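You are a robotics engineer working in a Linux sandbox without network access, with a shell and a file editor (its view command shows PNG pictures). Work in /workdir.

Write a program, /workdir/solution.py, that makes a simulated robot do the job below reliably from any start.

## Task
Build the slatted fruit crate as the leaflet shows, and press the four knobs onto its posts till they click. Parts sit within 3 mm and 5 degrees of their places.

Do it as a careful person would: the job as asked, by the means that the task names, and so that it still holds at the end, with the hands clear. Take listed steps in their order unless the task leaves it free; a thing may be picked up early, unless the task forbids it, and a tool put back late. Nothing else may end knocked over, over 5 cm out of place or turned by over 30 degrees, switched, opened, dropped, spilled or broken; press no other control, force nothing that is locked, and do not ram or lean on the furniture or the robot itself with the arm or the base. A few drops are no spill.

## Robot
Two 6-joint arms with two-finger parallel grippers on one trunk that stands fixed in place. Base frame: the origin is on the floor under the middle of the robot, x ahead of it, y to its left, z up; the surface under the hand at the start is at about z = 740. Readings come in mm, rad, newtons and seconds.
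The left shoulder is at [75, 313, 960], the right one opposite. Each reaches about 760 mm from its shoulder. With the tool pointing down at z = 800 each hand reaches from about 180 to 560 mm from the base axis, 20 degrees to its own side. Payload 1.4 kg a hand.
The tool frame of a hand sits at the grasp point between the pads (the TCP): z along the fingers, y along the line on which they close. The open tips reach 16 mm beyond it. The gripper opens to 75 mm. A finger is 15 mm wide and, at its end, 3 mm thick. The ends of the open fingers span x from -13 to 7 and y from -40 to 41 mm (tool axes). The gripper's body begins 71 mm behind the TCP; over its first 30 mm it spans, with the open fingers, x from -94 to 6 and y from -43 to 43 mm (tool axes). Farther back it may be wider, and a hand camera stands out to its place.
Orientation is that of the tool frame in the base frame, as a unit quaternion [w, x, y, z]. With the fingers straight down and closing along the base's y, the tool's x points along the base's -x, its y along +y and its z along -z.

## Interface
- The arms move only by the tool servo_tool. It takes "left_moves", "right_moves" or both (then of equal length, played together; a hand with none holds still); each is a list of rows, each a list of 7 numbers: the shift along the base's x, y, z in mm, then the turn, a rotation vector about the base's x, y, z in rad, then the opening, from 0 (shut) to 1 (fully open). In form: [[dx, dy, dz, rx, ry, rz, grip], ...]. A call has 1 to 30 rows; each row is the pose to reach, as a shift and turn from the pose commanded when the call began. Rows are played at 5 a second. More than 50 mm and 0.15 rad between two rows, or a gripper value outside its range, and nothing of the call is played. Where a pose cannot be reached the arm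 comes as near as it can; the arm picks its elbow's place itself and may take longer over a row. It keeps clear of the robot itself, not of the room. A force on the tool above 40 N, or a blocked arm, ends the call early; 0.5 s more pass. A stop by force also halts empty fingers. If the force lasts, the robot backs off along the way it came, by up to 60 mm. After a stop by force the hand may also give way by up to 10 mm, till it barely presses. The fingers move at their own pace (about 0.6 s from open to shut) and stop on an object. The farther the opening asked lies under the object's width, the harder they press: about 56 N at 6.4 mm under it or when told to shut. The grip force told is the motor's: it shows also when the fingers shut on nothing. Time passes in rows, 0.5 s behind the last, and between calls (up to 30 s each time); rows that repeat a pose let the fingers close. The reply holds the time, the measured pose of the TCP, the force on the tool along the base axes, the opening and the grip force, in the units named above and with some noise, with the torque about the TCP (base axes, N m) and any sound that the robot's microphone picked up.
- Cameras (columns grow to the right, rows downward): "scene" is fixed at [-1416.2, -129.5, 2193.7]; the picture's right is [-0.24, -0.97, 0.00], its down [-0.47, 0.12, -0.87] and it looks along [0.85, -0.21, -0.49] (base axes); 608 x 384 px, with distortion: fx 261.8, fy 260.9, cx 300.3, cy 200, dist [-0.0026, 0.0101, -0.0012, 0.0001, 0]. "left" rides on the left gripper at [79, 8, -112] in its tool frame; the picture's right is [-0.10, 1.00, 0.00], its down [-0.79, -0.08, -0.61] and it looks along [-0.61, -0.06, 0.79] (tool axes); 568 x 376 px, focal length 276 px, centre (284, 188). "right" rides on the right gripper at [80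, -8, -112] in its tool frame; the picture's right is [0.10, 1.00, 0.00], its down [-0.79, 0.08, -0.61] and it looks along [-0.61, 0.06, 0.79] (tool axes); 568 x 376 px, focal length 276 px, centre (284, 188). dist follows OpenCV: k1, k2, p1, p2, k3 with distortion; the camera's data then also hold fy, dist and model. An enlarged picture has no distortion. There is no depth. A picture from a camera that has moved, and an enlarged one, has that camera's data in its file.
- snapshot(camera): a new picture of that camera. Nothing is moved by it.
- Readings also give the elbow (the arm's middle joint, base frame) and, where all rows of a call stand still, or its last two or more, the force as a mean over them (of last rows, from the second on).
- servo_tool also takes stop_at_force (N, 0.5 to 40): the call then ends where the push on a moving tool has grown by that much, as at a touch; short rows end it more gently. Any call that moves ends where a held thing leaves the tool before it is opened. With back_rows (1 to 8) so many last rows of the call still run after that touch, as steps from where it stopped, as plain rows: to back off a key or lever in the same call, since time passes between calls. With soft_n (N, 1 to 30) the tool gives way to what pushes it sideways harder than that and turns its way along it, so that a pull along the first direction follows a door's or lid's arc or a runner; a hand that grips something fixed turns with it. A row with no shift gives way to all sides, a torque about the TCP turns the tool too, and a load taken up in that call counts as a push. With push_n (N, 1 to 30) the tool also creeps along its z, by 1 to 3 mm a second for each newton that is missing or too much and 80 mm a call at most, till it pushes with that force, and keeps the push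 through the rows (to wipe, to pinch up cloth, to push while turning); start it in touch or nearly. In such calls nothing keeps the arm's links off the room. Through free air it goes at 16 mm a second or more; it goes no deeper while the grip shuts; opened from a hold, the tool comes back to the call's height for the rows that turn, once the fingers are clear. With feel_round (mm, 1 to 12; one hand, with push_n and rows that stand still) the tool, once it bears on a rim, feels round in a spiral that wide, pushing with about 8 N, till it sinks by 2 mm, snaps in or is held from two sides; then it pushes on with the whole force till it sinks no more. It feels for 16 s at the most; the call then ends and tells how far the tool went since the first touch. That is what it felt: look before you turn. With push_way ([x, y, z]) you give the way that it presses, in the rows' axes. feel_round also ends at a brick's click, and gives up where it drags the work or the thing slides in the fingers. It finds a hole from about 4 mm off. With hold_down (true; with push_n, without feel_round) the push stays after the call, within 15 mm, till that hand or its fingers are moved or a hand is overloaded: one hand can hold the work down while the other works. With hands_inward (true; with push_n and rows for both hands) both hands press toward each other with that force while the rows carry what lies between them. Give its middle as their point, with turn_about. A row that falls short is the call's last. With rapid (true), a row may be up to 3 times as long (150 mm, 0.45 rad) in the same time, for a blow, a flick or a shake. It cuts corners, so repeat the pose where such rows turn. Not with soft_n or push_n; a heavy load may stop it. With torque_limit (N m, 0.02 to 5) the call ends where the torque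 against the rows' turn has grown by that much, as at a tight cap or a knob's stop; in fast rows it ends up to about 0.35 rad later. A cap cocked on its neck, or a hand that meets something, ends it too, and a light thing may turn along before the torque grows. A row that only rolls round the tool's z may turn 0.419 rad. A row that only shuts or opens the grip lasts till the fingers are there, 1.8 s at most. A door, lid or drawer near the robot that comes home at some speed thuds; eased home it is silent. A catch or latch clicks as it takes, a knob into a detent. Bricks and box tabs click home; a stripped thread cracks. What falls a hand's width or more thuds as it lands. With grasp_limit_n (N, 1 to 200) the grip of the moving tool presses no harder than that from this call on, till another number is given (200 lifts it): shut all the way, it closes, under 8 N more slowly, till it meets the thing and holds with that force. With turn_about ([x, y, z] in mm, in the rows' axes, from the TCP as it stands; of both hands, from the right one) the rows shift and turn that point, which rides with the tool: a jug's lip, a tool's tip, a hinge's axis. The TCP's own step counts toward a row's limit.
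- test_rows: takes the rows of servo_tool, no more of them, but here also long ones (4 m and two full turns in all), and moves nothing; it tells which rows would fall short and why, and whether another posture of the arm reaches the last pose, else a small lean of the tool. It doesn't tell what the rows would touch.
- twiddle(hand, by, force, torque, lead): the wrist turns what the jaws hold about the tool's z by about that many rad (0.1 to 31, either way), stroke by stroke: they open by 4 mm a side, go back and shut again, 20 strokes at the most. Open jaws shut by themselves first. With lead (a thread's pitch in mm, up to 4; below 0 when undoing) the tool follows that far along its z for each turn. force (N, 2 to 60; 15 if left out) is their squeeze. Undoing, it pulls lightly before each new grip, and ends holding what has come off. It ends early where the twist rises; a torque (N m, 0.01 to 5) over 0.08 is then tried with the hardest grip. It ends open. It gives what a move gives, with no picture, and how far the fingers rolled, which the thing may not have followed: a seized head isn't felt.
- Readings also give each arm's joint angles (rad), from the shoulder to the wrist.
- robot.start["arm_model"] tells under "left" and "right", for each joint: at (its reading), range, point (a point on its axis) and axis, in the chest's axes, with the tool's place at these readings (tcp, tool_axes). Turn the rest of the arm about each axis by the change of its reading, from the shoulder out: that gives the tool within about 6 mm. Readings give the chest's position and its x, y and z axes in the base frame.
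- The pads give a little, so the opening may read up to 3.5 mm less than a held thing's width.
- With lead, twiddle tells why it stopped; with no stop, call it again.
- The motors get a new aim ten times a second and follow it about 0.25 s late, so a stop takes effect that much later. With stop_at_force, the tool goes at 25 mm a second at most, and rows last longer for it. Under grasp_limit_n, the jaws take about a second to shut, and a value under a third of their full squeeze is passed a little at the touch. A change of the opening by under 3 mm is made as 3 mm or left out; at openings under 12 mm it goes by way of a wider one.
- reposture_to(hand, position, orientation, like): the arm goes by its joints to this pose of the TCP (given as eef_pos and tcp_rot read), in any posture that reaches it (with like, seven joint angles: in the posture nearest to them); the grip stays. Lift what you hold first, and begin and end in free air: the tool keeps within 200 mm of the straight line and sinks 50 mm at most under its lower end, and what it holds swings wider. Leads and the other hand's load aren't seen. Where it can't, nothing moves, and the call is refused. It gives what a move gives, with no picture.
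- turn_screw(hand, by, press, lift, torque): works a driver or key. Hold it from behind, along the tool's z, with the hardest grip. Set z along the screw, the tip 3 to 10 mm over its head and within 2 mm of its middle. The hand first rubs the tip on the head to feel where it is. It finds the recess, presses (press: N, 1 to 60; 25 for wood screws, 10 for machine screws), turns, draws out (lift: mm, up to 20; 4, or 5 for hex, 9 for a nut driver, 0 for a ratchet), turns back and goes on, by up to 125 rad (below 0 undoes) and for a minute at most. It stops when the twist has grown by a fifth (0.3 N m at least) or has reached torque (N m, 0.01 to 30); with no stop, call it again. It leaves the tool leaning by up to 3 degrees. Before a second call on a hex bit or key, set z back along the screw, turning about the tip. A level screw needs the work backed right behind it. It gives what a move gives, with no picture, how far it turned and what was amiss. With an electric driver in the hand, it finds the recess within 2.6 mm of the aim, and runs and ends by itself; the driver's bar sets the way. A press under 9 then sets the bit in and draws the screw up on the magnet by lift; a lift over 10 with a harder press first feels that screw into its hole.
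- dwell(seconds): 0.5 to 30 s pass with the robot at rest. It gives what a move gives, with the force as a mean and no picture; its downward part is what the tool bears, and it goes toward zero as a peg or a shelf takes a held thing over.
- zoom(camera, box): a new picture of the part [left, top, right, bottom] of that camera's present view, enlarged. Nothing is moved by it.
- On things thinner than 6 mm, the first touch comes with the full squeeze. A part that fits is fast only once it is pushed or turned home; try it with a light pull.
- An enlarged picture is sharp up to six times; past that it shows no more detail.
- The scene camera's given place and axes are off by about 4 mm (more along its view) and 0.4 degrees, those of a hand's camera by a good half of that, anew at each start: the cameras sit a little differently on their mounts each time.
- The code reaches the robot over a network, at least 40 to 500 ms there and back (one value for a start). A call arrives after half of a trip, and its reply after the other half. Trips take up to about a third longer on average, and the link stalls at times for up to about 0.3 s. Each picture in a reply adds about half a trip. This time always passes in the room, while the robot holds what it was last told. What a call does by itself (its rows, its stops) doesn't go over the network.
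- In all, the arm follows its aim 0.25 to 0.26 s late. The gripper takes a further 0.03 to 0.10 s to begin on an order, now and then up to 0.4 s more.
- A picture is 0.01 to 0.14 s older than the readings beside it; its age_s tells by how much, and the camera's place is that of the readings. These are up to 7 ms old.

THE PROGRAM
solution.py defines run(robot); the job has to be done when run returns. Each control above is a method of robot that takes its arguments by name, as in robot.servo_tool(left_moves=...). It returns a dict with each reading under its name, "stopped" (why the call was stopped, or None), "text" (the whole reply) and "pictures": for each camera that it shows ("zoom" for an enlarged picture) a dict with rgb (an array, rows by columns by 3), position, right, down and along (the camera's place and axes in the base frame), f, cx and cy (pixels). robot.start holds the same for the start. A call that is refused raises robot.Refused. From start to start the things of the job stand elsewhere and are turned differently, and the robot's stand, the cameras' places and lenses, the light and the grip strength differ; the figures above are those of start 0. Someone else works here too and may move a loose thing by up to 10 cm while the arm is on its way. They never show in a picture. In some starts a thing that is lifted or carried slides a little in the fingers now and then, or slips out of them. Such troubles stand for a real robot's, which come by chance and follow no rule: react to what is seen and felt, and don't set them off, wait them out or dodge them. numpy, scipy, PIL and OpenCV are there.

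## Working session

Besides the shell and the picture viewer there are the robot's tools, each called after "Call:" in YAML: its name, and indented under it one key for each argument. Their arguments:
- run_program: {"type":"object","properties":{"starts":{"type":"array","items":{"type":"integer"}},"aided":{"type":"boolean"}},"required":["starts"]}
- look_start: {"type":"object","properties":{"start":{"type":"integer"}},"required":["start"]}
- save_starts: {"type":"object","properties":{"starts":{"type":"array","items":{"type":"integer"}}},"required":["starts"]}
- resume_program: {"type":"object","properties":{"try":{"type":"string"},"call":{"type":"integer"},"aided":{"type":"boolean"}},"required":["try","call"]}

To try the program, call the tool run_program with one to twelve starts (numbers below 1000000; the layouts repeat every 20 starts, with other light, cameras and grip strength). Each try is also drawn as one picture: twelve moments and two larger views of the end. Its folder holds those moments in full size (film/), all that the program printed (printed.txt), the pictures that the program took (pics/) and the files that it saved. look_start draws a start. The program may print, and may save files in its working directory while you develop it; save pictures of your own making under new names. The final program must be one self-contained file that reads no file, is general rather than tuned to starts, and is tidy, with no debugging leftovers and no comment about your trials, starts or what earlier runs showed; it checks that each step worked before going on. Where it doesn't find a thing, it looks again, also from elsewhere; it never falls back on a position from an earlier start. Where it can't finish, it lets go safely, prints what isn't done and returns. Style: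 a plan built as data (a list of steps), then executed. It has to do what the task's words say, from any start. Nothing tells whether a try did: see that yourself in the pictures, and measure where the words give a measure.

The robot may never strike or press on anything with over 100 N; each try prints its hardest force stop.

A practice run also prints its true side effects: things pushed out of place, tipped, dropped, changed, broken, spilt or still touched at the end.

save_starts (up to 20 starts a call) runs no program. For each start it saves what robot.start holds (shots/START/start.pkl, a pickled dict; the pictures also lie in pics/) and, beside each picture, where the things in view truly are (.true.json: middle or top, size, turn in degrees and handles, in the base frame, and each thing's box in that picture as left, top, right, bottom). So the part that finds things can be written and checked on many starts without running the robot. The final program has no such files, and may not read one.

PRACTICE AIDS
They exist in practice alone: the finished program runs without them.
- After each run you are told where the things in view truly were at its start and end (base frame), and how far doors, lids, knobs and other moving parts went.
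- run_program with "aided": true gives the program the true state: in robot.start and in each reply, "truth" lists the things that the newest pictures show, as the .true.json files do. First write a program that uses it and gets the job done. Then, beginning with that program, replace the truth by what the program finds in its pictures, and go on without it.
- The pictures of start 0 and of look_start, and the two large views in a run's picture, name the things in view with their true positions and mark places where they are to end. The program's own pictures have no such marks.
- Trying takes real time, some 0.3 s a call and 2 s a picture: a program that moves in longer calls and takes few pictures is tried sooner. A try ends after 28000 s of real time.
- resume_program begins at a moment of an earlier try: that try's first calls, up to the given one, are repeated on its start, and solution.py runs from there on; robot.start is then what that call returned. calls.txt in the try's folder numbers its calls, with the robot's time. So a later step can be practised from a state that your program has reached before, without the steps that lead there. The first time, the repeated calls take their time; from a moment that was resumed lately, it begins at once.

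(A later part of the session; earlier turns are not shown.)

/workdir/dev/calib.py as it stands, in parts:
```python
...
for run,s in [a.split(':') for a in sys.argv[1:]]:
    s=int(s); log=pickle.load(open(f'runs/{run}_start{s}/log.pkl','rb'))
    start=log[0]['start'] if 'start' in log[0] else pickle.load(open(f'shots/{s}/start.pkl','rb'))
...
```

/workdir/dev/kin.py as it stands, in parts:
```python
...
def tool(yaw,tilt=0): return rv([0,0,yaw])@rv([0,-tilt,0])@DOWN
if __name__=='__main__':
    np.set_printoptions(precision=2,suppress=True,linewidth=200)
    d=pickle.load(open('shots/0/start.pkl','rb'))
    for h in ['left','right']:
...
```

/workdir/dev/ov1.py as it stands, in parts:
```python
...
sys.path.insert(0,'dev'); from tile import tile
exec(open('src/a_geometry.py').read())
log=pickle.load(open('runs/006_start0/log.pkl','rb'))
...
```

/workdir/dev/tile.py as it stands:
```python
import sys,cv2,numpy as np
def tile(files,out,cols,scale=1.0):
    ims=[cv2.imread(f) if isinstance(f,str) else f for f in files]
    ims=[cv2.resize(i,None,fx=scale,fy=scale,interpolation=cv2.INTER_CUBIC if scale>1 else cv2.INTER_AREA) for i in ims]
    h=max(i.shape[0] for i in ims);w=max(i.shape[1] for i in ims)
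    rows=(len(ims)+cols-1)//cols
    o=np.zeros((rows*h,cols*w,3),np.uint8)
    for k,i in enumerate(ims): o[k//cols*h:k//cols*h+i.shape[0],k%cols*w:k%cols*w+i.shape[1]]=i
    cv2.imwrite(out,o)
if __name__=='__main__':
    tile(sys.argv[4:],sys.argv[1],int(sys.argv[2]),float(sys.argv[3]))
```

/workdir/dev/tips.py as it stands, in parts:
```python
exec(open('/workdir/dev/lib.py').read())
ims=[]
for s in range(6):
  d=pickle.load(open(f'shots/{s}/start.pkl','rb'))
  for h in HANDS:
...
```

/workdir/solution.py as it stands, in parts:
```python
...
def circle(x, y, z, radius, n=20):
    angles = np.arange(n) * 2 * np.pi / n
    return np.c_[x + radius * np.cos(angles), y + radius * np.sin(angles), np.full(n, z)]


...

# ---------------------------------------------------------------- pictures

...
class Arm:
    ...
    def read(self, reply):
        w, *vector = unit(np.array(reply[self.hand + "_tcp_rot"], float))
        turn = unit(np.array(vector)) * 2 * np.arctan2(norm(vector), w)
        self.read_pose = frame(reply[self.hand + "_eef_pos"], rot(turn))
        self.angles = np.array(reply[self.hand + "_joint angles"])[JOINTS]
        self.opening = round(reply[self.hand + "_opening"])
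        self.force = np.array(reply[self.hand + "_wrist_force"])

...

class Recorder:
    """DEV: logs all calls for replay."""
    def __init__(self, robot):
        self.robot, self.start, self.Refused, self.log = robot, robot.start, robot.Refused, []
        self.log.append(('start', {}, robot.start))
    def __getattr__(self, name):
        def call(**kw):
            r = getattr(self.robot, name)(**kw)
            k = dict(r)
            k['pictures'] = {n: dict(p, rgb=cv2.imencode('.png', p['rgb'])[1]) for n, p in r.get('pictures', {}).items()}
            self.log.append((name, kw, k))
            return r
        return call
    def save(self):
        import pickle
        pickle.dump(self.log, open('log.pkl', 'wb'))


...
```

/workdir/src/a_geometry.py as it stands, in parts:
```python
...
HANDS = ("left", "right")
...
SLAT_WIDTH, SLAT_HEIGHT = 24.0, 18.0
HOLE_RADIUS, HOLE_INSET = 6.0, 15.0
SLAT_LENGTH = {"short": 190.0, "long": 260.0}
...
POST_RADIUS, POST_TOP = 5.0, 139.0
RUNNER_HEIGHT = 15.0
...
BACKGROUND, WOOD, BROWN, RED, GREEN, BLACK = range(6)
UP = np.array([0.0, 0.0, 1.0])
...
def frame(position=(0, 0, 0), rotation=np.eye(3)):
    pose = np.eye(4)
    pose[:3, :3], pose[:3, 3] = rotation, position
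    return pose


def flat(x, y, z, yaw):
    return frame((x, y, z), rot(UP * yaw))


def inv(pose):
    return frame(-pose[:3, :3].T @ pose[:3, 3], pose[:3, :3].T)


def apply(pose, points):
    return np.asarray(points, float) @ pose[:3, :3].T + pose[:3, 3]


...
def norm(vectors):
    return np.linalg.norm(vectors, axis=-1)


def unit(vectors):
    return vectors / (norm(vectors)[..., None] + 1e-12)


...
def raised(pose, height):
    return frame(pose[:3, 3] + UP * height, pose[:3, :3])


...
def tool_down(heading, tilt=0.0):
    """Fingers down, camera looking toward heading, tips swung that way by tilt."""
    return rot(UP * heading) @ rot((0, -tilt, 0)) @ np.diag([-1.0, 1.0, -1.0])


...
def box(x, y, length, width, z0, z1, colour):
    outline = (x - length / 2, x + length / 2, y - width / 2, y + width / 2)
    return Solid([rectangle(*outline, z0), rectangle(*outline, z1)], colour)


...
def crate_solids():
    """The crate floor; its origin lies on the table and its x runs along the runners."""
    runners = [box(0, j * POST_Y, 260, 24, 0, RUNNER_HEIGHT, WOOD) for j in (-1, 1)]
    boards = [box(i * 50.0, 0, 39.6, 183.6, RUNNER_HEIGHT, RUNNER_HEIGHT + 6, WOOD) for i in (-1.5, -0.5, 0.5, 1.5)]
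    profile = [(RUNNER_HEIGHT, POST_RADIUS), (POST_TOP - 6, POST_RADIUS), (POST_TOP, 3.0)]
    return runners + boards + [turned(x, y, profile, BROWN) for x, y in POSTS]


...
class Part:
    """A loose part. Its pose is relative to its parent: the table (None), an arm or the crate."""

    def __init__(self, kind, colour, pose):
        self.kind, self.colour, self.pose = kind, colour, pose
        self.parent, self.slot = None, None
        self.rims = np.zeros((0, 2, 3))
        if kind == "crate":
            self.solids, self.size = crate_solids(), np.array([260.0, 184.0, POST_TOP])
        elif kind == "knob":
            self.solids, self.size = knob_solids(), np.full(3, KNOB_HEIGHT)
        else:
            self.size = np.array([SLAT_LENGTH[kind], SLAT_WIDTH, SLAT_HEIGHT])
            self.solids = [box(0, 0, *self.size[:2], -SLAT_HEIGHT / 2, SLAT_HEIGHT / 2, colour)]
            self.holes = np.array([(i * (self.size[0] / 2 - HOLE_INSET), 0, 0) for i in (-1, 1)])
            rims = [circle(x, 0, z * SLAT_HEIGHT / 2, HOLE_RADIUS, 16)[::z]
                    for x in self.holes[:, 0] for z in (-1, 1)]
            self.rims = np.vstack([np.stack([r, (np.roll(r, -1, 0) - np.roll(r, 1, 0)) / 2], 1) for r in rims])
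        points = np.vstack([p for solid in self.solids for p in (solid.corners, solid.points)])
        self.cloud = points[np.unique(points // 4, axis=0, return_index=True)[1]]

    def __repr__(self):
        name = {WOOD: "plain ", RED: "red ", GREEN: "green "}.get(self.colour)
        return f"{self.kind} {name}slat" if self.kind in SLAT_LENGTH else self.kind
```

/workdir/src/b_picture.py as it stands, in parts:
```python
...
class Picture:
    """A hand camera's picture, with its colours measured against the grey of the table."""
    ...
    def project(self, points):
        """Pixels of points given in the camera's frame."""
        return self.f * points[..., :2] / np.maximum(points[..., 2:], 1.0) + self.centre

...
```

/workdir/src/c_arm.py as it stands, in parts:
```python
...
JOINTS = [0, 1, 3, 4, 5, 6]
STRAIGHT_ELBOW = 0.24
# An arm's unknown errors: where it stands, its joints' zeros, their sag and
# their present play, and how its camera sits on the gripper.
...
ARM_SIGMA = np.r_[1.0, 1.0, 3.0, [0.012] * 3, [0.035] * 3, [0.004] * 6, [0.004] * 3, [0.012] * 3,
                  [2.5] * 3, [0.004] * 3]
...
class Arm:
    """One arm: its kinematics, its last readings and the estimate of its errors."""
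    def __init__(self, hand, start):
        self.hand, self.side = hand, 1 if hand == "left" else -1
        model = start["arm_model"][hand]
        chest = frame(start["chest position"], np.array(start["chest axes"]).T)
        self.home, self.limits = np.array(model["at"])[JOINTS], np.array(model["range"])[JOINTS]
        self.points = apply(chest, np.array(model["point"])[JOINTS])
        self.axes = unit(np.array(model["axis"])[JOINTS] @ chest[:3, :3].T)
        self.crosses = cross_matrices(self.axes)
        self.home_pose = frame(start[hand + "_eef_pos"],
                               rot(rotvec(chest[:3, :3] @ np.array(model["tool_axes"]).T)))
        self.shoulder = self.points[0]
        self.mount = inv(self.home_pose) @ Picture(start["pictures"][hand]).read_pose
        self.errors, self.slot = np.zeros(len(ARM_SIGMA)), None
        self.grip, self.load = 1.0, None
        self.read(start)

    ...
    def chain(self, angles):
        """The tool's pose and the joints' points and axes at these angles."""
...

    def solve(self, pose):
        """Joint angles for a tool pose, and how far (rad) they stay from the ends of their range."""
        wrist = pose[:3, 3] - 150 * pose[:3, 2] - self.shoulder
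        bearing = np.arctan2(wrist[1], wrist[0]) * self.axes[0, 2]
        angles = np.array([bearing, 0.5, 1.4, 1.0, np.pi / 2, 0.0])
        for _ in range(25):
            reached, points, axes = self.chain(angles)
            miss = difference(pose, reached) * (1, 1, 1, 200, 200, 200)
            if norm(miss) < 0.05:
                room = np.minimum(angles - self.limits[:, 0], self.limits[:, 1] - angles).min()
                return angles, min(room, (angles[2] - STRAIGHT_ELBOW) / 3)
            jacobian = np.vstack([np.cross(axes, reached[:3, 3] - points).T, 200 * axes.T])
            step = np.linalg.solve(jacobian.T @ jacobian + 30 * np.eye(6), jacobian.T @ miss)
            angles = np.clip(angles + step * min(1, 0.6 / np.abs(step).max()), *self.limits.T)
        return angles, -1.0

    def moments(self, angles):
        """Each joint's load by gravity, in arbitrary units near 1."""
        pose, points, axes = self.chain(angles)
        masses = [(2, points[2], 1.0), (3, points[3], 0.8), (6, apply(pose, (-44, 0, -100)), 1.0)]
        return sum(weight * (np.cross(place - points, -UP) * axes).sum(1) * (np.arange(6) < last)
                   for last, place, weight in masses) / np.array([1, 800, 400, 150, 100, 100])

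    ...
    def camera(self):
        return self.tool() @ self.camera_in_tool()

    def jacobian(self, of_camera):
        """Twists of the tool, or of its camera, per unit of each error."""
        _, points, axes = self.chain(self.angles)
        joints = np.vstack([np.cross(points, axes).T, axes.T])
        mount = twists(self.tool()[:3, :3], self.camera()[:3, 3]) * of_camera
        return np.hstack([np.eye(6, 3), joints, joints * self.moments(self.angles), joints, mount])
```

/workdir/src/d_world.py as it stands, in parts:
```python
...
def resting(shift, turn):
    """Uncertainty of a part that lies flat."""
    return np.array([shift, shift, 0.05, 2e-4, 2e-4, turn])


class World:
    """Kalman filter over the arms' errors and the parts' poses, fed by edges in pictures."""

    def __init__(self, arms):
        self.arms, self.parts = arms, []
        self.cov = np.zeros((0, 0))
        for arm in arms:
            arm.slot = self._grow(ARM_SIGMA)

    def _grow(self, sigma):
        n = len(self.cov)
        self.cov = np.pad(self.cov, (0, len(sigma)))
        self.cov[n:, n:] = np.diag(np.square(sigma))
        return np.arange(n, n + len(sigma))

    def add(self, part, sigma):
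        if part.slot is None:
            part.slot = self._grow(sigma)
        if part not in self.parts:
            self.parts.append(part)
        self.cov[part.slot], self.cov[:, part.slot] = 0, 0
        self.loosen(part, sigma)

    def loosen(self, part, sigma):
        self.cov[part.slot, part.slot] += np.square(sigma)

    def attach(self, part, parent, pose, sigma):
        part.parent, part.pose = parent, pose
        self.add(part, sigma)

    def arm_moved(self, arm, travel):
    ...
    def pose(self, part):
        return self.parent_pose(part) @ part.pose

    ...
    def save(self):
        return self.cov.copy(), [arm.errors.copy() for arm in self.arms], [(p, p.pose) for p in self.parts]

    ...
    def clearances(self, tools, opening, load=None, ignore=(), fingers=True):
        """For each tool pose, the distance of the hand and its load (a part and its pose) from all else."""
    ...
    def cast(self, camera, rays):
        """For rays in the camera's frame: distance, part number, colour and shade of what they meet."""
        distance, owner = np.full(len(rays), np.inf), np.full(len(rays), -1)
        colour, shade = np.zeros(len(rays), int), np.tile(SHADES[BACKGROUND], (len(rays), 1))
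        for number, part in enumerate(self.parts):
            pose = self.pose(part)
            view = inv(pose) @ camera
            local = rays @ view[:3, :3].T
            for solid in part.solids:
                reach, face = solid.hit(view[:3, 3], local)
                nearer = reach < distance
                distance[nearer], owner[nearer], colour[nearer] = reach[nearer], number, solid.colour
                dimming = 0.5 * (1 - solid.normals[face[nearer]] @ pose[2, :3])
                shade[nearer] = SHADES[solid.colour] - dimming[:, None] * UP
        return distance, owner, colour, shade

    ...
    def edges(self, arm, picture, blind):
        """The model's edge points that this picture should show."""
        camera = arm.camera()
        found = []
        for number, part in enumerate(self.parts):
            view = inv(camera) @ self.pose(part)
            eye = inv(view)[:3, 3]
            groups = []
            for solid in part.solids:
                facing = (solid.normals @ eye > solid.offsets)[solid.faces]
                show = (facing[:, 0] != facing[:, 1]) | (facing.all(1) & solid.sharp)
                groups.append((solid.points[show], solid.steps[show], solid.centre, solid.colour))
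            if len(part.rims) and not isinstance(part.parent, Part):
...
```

View /workdir/runs/009_start7/film.png

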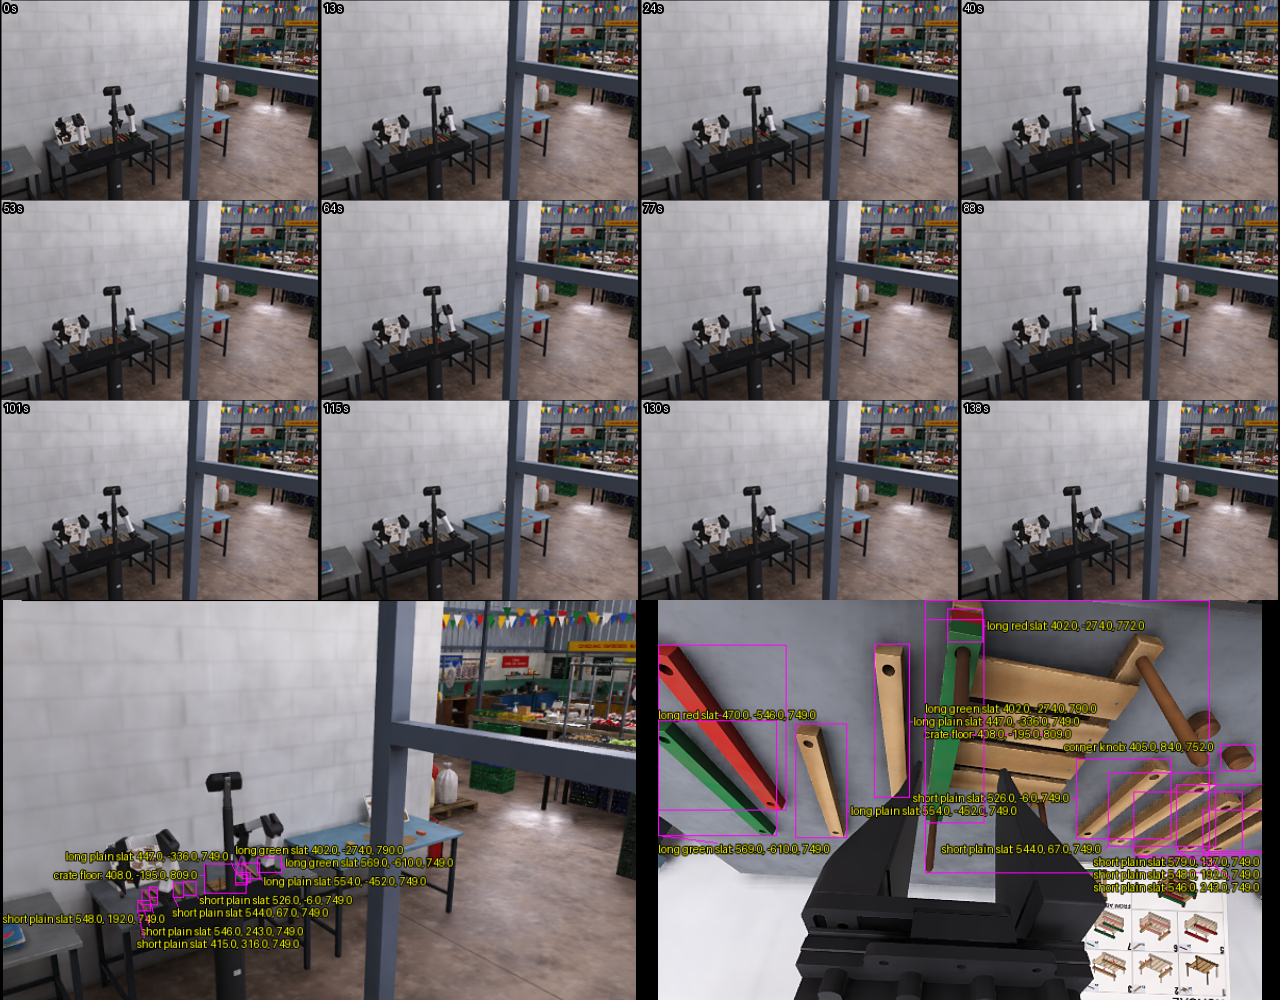

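```bash
cd /workdir && cat > dev/replay.py <<'E'
"""usage: replay.py rundir [calls to draw...]; replays a log through the present solution.py"""
import sys,pickle,cv2,numpy as np,os
sys.path.insert(0,'/workdir/dev'); from tile import tile
ns={'__name__':'sol'}; exec(compile(open('/workdir/solution.py').read(),'solution.py','exec'),ns)
class End(BaseException): pass
class Replay:
    Refused=RuntimeError
    def __init__(s,log): s.log=log; s.start=log[0][2]; s.i=0; s.rgb=None; s.stop=10**9
    def __getattr__(s,name):
        def call(**kw):
            s.i+=1
            if s.i>=min(len(s.log),s.stop) or s.log[s.i][0]!=name: print('replay ends at',s.i,name); raise End
            r=dict(s.log[s.i][2]); r['pictures']={n:dict(p,rgb=cv2.imdecode(p['rgb'],1)) for n,p in r['pictures'].items()}
            for p in r['pictures'].values(): s.rgb=p['rgb']
            return r
        return call
def draw_trace(rgb,trace,s=2):
    im=cv2.resize(np.ascontiguousarray(rgb[:,:,::-1]),None,fx=s,fy=s,interpolation=cv2.INTER_CUBIC)
    if trace is None: return im
    e,px,res,q,good=trace
    for p,g,qq in zip(px,good,q):
        cv2.circle(im,(int(p[0]*s*4-2),int(p[1]*s*4-2)),4,(0,255,255) if g else (255,0,255) if qq>0.3 else (255,100,0),-1,cv2.LINE_AA,2)
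    return im
rb=Replay(pickle.load(open(sys.argv[1]+'/log.pkl','rb'))); want=[int(a) for a in sys.argv[2:]]; ims=[]
if want: rb.stop=max(want)+1
fit=ns['World'].fit
def spy(self,*a,**k):
    self.trace=None; r=fit(self,*a,**k)
    if rb.i in want:
        im=draw_trace(rb.rgb,self.trace,float(os.environ.get('S',1.7))); cv2.putText(im,str(rb.i),(5,25),0,0.8,(255,255,255),2); ims.append(im)
    return r
ns['World'].fit=spy; ns['Recorder'].save=lambda s:None
try: ns['run'](rb)
except End: pass
if ims: tile(ims,'/workdir/dev/t.png',2 if len(ims)<7 else 3)
E
python3 dev/replay.py runs/009_start7 3 18 22 26 32 35 | tail -1
```

```text
replay ends at 36 servo_tool
```

View /workdir/dev/t.png

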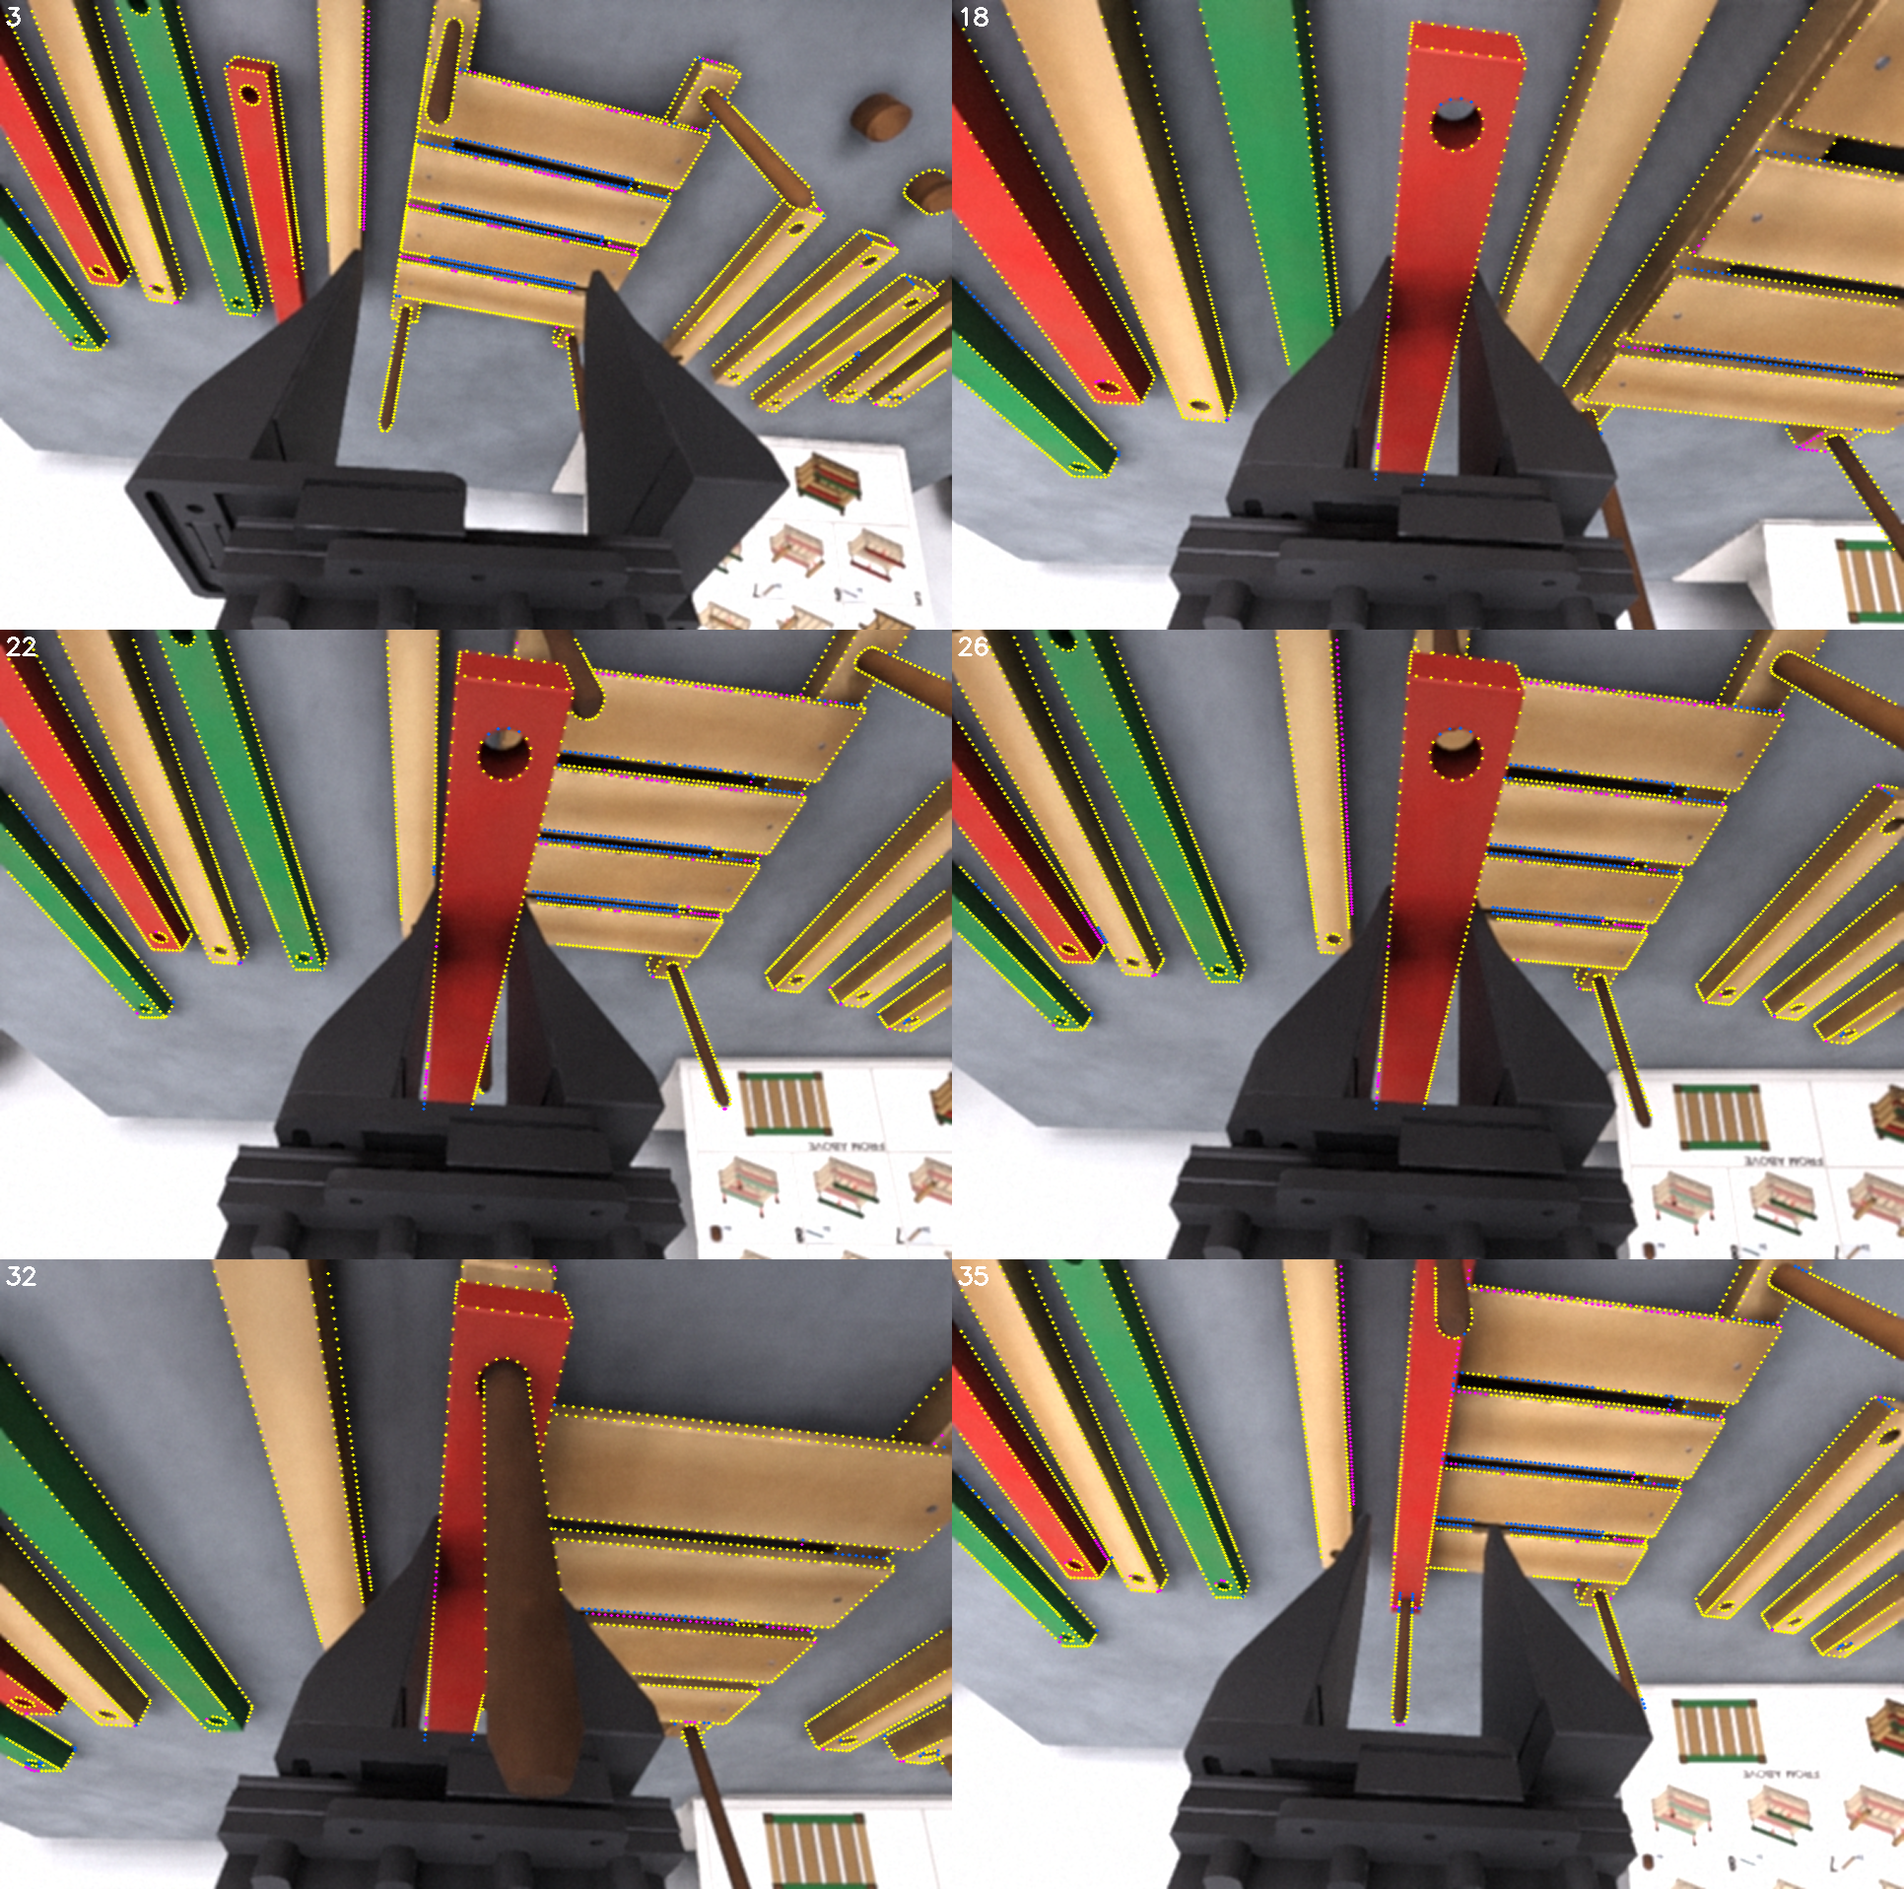

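```bash
cd /workdir && python3 - <<'E'
p='src/a_geometry.py'; s=open(p).read()
s=s.replace('''    profile = [(RUNNER_HEIGHT, POST_RADIUS), (POST_TOP - 6, POST_RADIUS), (POST_TOP, 3.0)]
    return runners + boards + [turned''','''    gaps = [box(0, 0, 150, 182, RUNNER_HEIGHT, RUNNER_HEIGHT + 5.5, BLACK)]
    profile = [(RUNNER_HEIGHT, POST_RADIUS), (POST_TOP - 6, POST_RADIUS), (POST_TOP, 3.0)]
    return runners + boards + gaps + [turned''')
open(p,'w').write(s)
p='src/c_arm.py'; s=open(p).read()
a=s.index('    def solve(self, pose):'); b=s.index('    def moments(')
s=s[:a]+'''    def solve(self, poses):
        """Joint angles for tool poses, and how far (rad) they stay from their limits and from a straight elbow."""
        x, y, z, position = np.moveaxis(poses[..., :3, :], -1, 0)
        wrist = position + poses[..., :3, :3] @ self.wrist - self.shoulder
        outward = unit(wrist * (1, 1, 0))
        pitch = np.arctan2((z * outward).sum(-1), z[..., 2]) % (2 * np.pi)
        out = norm(wrist[..., :2]) - self.offset[0] - self.link * np.sin(pitch)
        up = wrist[..., 2] - self.offset[2] - self.link * np.cos(pitch)
        cosine = (out ** 2 + up ** 2 - self.upper ** 2 - self.fore ** 2) / (2 * self.upper * self.fore)
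        bend = np.arccos(np.clip(cosine, -1, 1))
        lean = np.arctan2(out, up) - np.arctan2(self.fore * np.sin(bend), self.upper + self.fore * np.cos(bend))
        elbow = bend + self.straight_elbow
        back = outward * np.cos(pitch)[..., None] - UP * np.sin(pitch)[..., None]
        angles = np.stack([-self.side * np.arctan2(wrist[..., 1], wrist[..., 0]), lean, elbow, pitch - lean - elbow,
                           np.pi / 2 + self.side * np.arcsin(np.clip(np.cross(outward, z)[..., 2], -1, 1)),
                           self.side * np.arctan2((back * y).sum(-1), (back * x).sum(-1))], axis=-1)
        room = np.minimum(angles - self.limits[:, 0], self.limits[:, 1] - angles).min(-1)
        return angles, np.minimum(room, bend / 3 - np.maximum(cosine - 1, 0))

'''+s[b:]
s=s.replace("STRAIGHT_ELBOW = 0.24\n","")
s=s.replace('''        self.shoulder = self.points[0]
''','''        tool, points, _ = self.chain(np.array([0, 0, 1, 1, 1, 0]) * np.pi / 2)
        self.shoulder = points[0]
        self.offset, upper, fore, link = np.diff(points[:5], axis=0)
        self.upper, self.fore, self.link = norm(upper), norm(fore), -link[2]
        self.straight_elbow = np.arctan2(fore[2], fore[0])
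        self.wrist = apply(inv(tool), (*points[5, :2], points[4, 2]))
''')
open(p,'w').write(s)
p='src/d_world.py'; s=open(p).read()
s=s.replace('''            for solid in part.solids:
                facing =''','''            for solid in (s for s in part.solids if s.colour != BLACK):
                facing =''')
s=s.replace('''    def __init__(self, arms):
        self.arms, self.parts = arms, []
        self.cov = np.zeros((0, 0))
        for arm in arms:
            arm.slot = self._grow(ARM_SIGMA)

    def _grow(self, sigma):
        n = len(self.cov)
        self.cov = np.pad(self.cov, (0, len(sigma)))
        self.cov[n:, n:] = np.diag(np.square(sigma))
        return np.arange(n, n + len(sigma))

    def add(self, part, sigma):
        if part.slot is None:
            part.slot = self._grow(sigma)
        if part not in self.parts:
            self.parts.append(part)
        self.cov[part.slot], self.cov[:, part.slot] = 0, 0
        self.loosen(part, sigma)

    def loosen(self, part, sigma):
        self.cov[part.slot, part.slot] += np.square(sigma)

    def attach(self, part, parent, pose, sigma):
        part.parent, part.pose = parent, pose
        self.add(part, sigma)
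''','''    def __init__(self, arms, stock):
        self.arms, self.stock = arms, stock
        sigma = []
        for thing in arms + stock:
            own = ARM_SIGMA if thing in arms else np.ones(6)
            thing.slot = len(sigma) + np.arange(len(own))
            sigma.extend(own)
        self.cov = np.diag(np.square(sigma))

    @property
    def parts(self):
        """The parts whose place is known."""
        return [p for p in self.stock if p.pose is not None and (p.parent not in self.stock or p.parent.pose is not None)]

    def put(self, part, parent, pose, sigma):
        part.parent, part.pose = parent, pose
        self.cov[part.slot], self.cov[:, part.slot] = 0, 0
        self.loosen(part, sigma)

    def put_as_seen(self, part, pose, arm, sigma):
        """Puts a part on the table where a camera has seen it, so that it shares that camera's error."""
        self.put(part, None, pose, sigma)
        twist, eye = self.jacobian(arm, of_camera=True), arm.camera()[:3, 3]
        ends = []
        for point in apply(pose, [(-50, 0, 0), (50, 0, 0)]):
            motion = twist[:3] + np.cross(twist[3:].T, point).T
            ends.append(motion - np.outer((point - eye) / (point - eye)[2], motion[2]))
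        mix = np.eye(len(self.cov))
        mix[part.slot[:2]] += (ends[0] + ends[1])[:2] / 2
        mix[part.slot[5]] += np.cross(UP, pose[:3, 0]) @ (ends[1] - ends[0]) / 100
        self.cov = mix @ self.cov @ mix.T

    def forget(self, part):
        part.parent = part.pose = None

    def loosen(self, part, sigma):
        self.cov[part.slot, part.slot] += np.square(sigma)
''')
s=s.replace("[(p, p.pose) for p in self.parts]","[(p, p.pose) for p in self.stock]")
s=s.replace('''        camera = arm.camera()
        found = []
        for number, part in enumerate(self.parts):''','''        camera = arm.camera()
        found = []
        for number, part in enumerate(self.parts):''')
open(p,'w').write(s)
p='src/a_geometry.py'; s=open(p).read()
s=s.replace('''    """A loose part. Its pose is relative to its parent: the table (None), an arm or the crate."""

    def __init__(self, kind, colour, pose):
        self.kind, self.colour, self.pose = kind, colour, pose
        self.parent, self.slot = None, None
''','''    """A part. Its pose (None while unknown) is relative to its parent: the table (None), an arm or the crate."""

    def __init__(self, kind, colour):
        self.kind, self.colour = kind, colour
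        self.parent = self.pose = self.slot = None
''')
open(p,'w').write(s)
E
cat > dev/lib.py <<'E'
import glob,pickle,json,sys,time
sys.path.insert(0,'/workdir/dev')
from tile import tile
for f in sorted(glob.glob('/workdir/src/[a-y]_*.py')): exec(compile(open(f).read(),f,'exec'))
np.set_printoptions(precision=2,suppress=True,linewidth=220)
def truth_parts(s):
    th={}
    for c in ['scene','left','right']:
        for t in json.load(open(f'/workdir/shots/{s%20}/pics/000_{c}.true.json'))['things']: th[(t['name'],tuple(t['centre']))]=t
    out=[]
    for t in th.values():
        n=t['name']; c=t['centre']; y=np.radians(t['yaw'])
        if 'crate' in n: out.append(('crate',WOOD,flat(c[0],c[1],740,y)))
        elif 'knob' in n: out.append(('knob',BROWN,flat(*c,0)))
        else: out.append((n.split()[0],{'plain':WOOD,'red':RED,'green':GREEN}[n.split()[1]],flat(*c,y)))
    return out
def draw_trace(rgb,trace,s=2):
    im=cv2.resize(np.ascontiguousarray(rgb[:,:,::-1]),None,fx=s,fy=s,interpolation=cv2.INTER_CUBIC)
    if trace is None: return im
    e,px,res,q,good=trace
    for p,g,qq in zip(px,good,q):
        cv2.circle(im,(int(p[0]*s*4-2),int(p[1]*s*4-2)),3,(0,255,255) if g else (255,0,255) if qq>0.3 else (255,100,0),-1,cv2.LINE_AA,2)
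    return im
E
cat > dev/k3.py <<'E'
exec(open('/workdir/dev/lib.py').read())
d=pickle.load(open('shots/0/start.pkl','rb')); rng=np.random.default_rng(0)
arms=[Arm(h,d) for h in HANDS]
for a in arms:
    q=rng.uniform([-1.2,0,0.5,-.5,1,-2],[1.2,1.2,2.2,1.5,2.1,2],(200,6)); P=np.array([a.chain(x)[0] for x in q]); r,m=a.solve(P); print(np.abs(r-q).max(0),np.median(np.abs(r-q),0)*1000,a.wrist,a.link,a.solve(P[0]))
c=Part('crate',WOOD); W=World(arms,[c]); W.put(c,None,flat(500,0,740,0),resting(1,1))
def slat_hold(kind, from_hole, tilt):
    height = 3.5 - SLAT_HEIGHT / 2 + 16 * np.cos(tilt) + 7 * np.sin(tilt)
    return frame((HOLE_INSET + from_hole - SLAT_LENGTH[kind] / 2, 0, height), tool_down(0, tilt))
for kind,seat in (('short',flat(115,0,9,np.pi/2)),('long',flat(0,80,9,0))):
  for t in (-.15,0,.15,.3,.45,.6):
    o=[]
    for dd in (30,38,45,52,58,64,70):
        hs=np.arange(139,10,-2); cl=W.clearances([c.pose@raised(seat,h)@slat_hold(kind,dd,t) for h in hs],36,fingers=False)
        o.append(hs[np.argmax(np.r_[cl<3,True])-1])
    print(kind,t,*o)
# fingertip feature
F=[]
for s in range(20):
  d=pickle.load(open(f'shots/{s}/start.pkl','rb'))
  for h in HANDS:
    a=Arm(h,d); p=Picture(d['pictures'][h]); row=[]
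    light=np.minimum(p.shades[...,2]+2*norm(p.shades[...,:2]),0.1)
    for side in(-1,1):
        u=p.project(apply(inv(a.mount),(7,side*39,16))); c0=u.astype(int)-(20,14); w=light[c0[1]:c0[1]+44,c0[0]:c0[0]+40]
        lv=np.percentile(w[-12:],20); n,lab=cv2.connectedComponents((w<lv/2).astype(np.uint8)); k=np.bincount(lab[-1][lab[-1]>0],minlength=1).argmax()
        q=np.argwhere(lab==k)[:60].mean(0)[::-1]+.5+c0; row+=[*(q-u),lv]
    F.append(row)
F=np.array(F); print(F[:12]); print(np.median(F,0))
ok=(np.abs(F[:,1]-F[:,4])<2.5)&(np.abs(F[:,0]-F[:,3]-np.median(F[:,0]-F[:,3]))<7); print(ok.sum(),F[ok].mean(0),F[ok].std(0),(F[ok,0]-F[ok,3]).std())
for X in[(7,39,13),(6,39,13),(5,39,14),(7,38.5,12)]: print(X,[p.project(apply(inv(a.mount),np.array(X)*(1,sd,1)))-p.project(apply(inv(a.mount),(7,sd*39,16))) for sd in(-1,1)])
E
python3 dev/k3.py
```

```text
[0. 0. 0. 0. 0. 0.] [0.13 0.19 0.22 0.15 0.03 0.13] [ -43.89   -0.12 -166.28] 74.00074887224741 (array([ 0.33,  0.32,  0.57, -0.47,  1.89,  1.65]), np.float64(0.10961926556688206))
[0. 0. 0. 0. 0. 0.] [0.14 0.2  0.23 0.16 0.05 0.03] [ -43.75   -0.17 -166.34] 73.95190453084183 (array([-0.46,  0.45,  1.68,  0.13,  1.58,  0.61]), np.float64(0.4805581375062032))
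short -0.15 11 23 35 73 75 75 75
short 0 11 11 11 29 29 59 59
short 0.15 15 13 15 15 17 33 41
short 0.3 63 41 17 19 21 23 25
short 0.45 67 69 55 41 27 27 31
short 0.6 67 73 75 65 57 47 37
long -0.15 11 23 23 23 21 21 19
long 0 11 11 11 29 29 29 29
long 0.15 15 13 15 15 17 31 39
long 0.3 63 41 17 19 21 23 25
long 0.45 67 69 55 41 27 29 31
long 0.6 67 73 75 65 57 47 39
[[ -3.74   5.61  -0.84   4.53   6.58  -0.67]
 [-17.7   -7.36  -0.89  -5.24   3.44  -0.81]
 [-10.47  10.05  -0.92  -2.93   7.79  -0.78]
 [  2.88   6.48  -0.77   9.11  -5.48  -0.85]
 [ -5.69   6.27  -1.02  -0.57   6.2   -0.84]
 [  5.82 -10.46  -1.     9.88  -9.01  -0.8 ]
 [ -0.1   10.12  -0.89   5.47   9.48  -0.77]
 [ -3.96   1.69  -0.8    2.87   0.21  -0.87]
 [  0.87   7.45  -0.93   4.17   7.47  -0.77]
 [  1.39  10.99  -0.82   6.2   11.51  -0.81]
 [ -6.04   3.43  -1.03   0.85   3.38  -0.83]
 [ -2.43   6.87  -0.8    1.41   5.85  -0.68]]
[-3.43  5.29 -0.89  2.23  4.6  -0.77]
26 [-2.76  5.05 -0.9   3.05  4.66 -0.77] [3.67 3.98 0.09 3.21 3.76 0.07] 1.9349560133336308
(7, 39, 13) [array([-1.23,  2.85]), array([1.2 , 2.96])]
(6, 39, 13) [array([-1.1 ,  4.56]), array([0.71, 4.56])]
(5, 39, 14) [array([-0.56,  5.28]), array([-0.18,  5.15])]
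(7, 38.5, 12) [array([-0.65,  3.9 ]), array([0.68, 3.89])]
```

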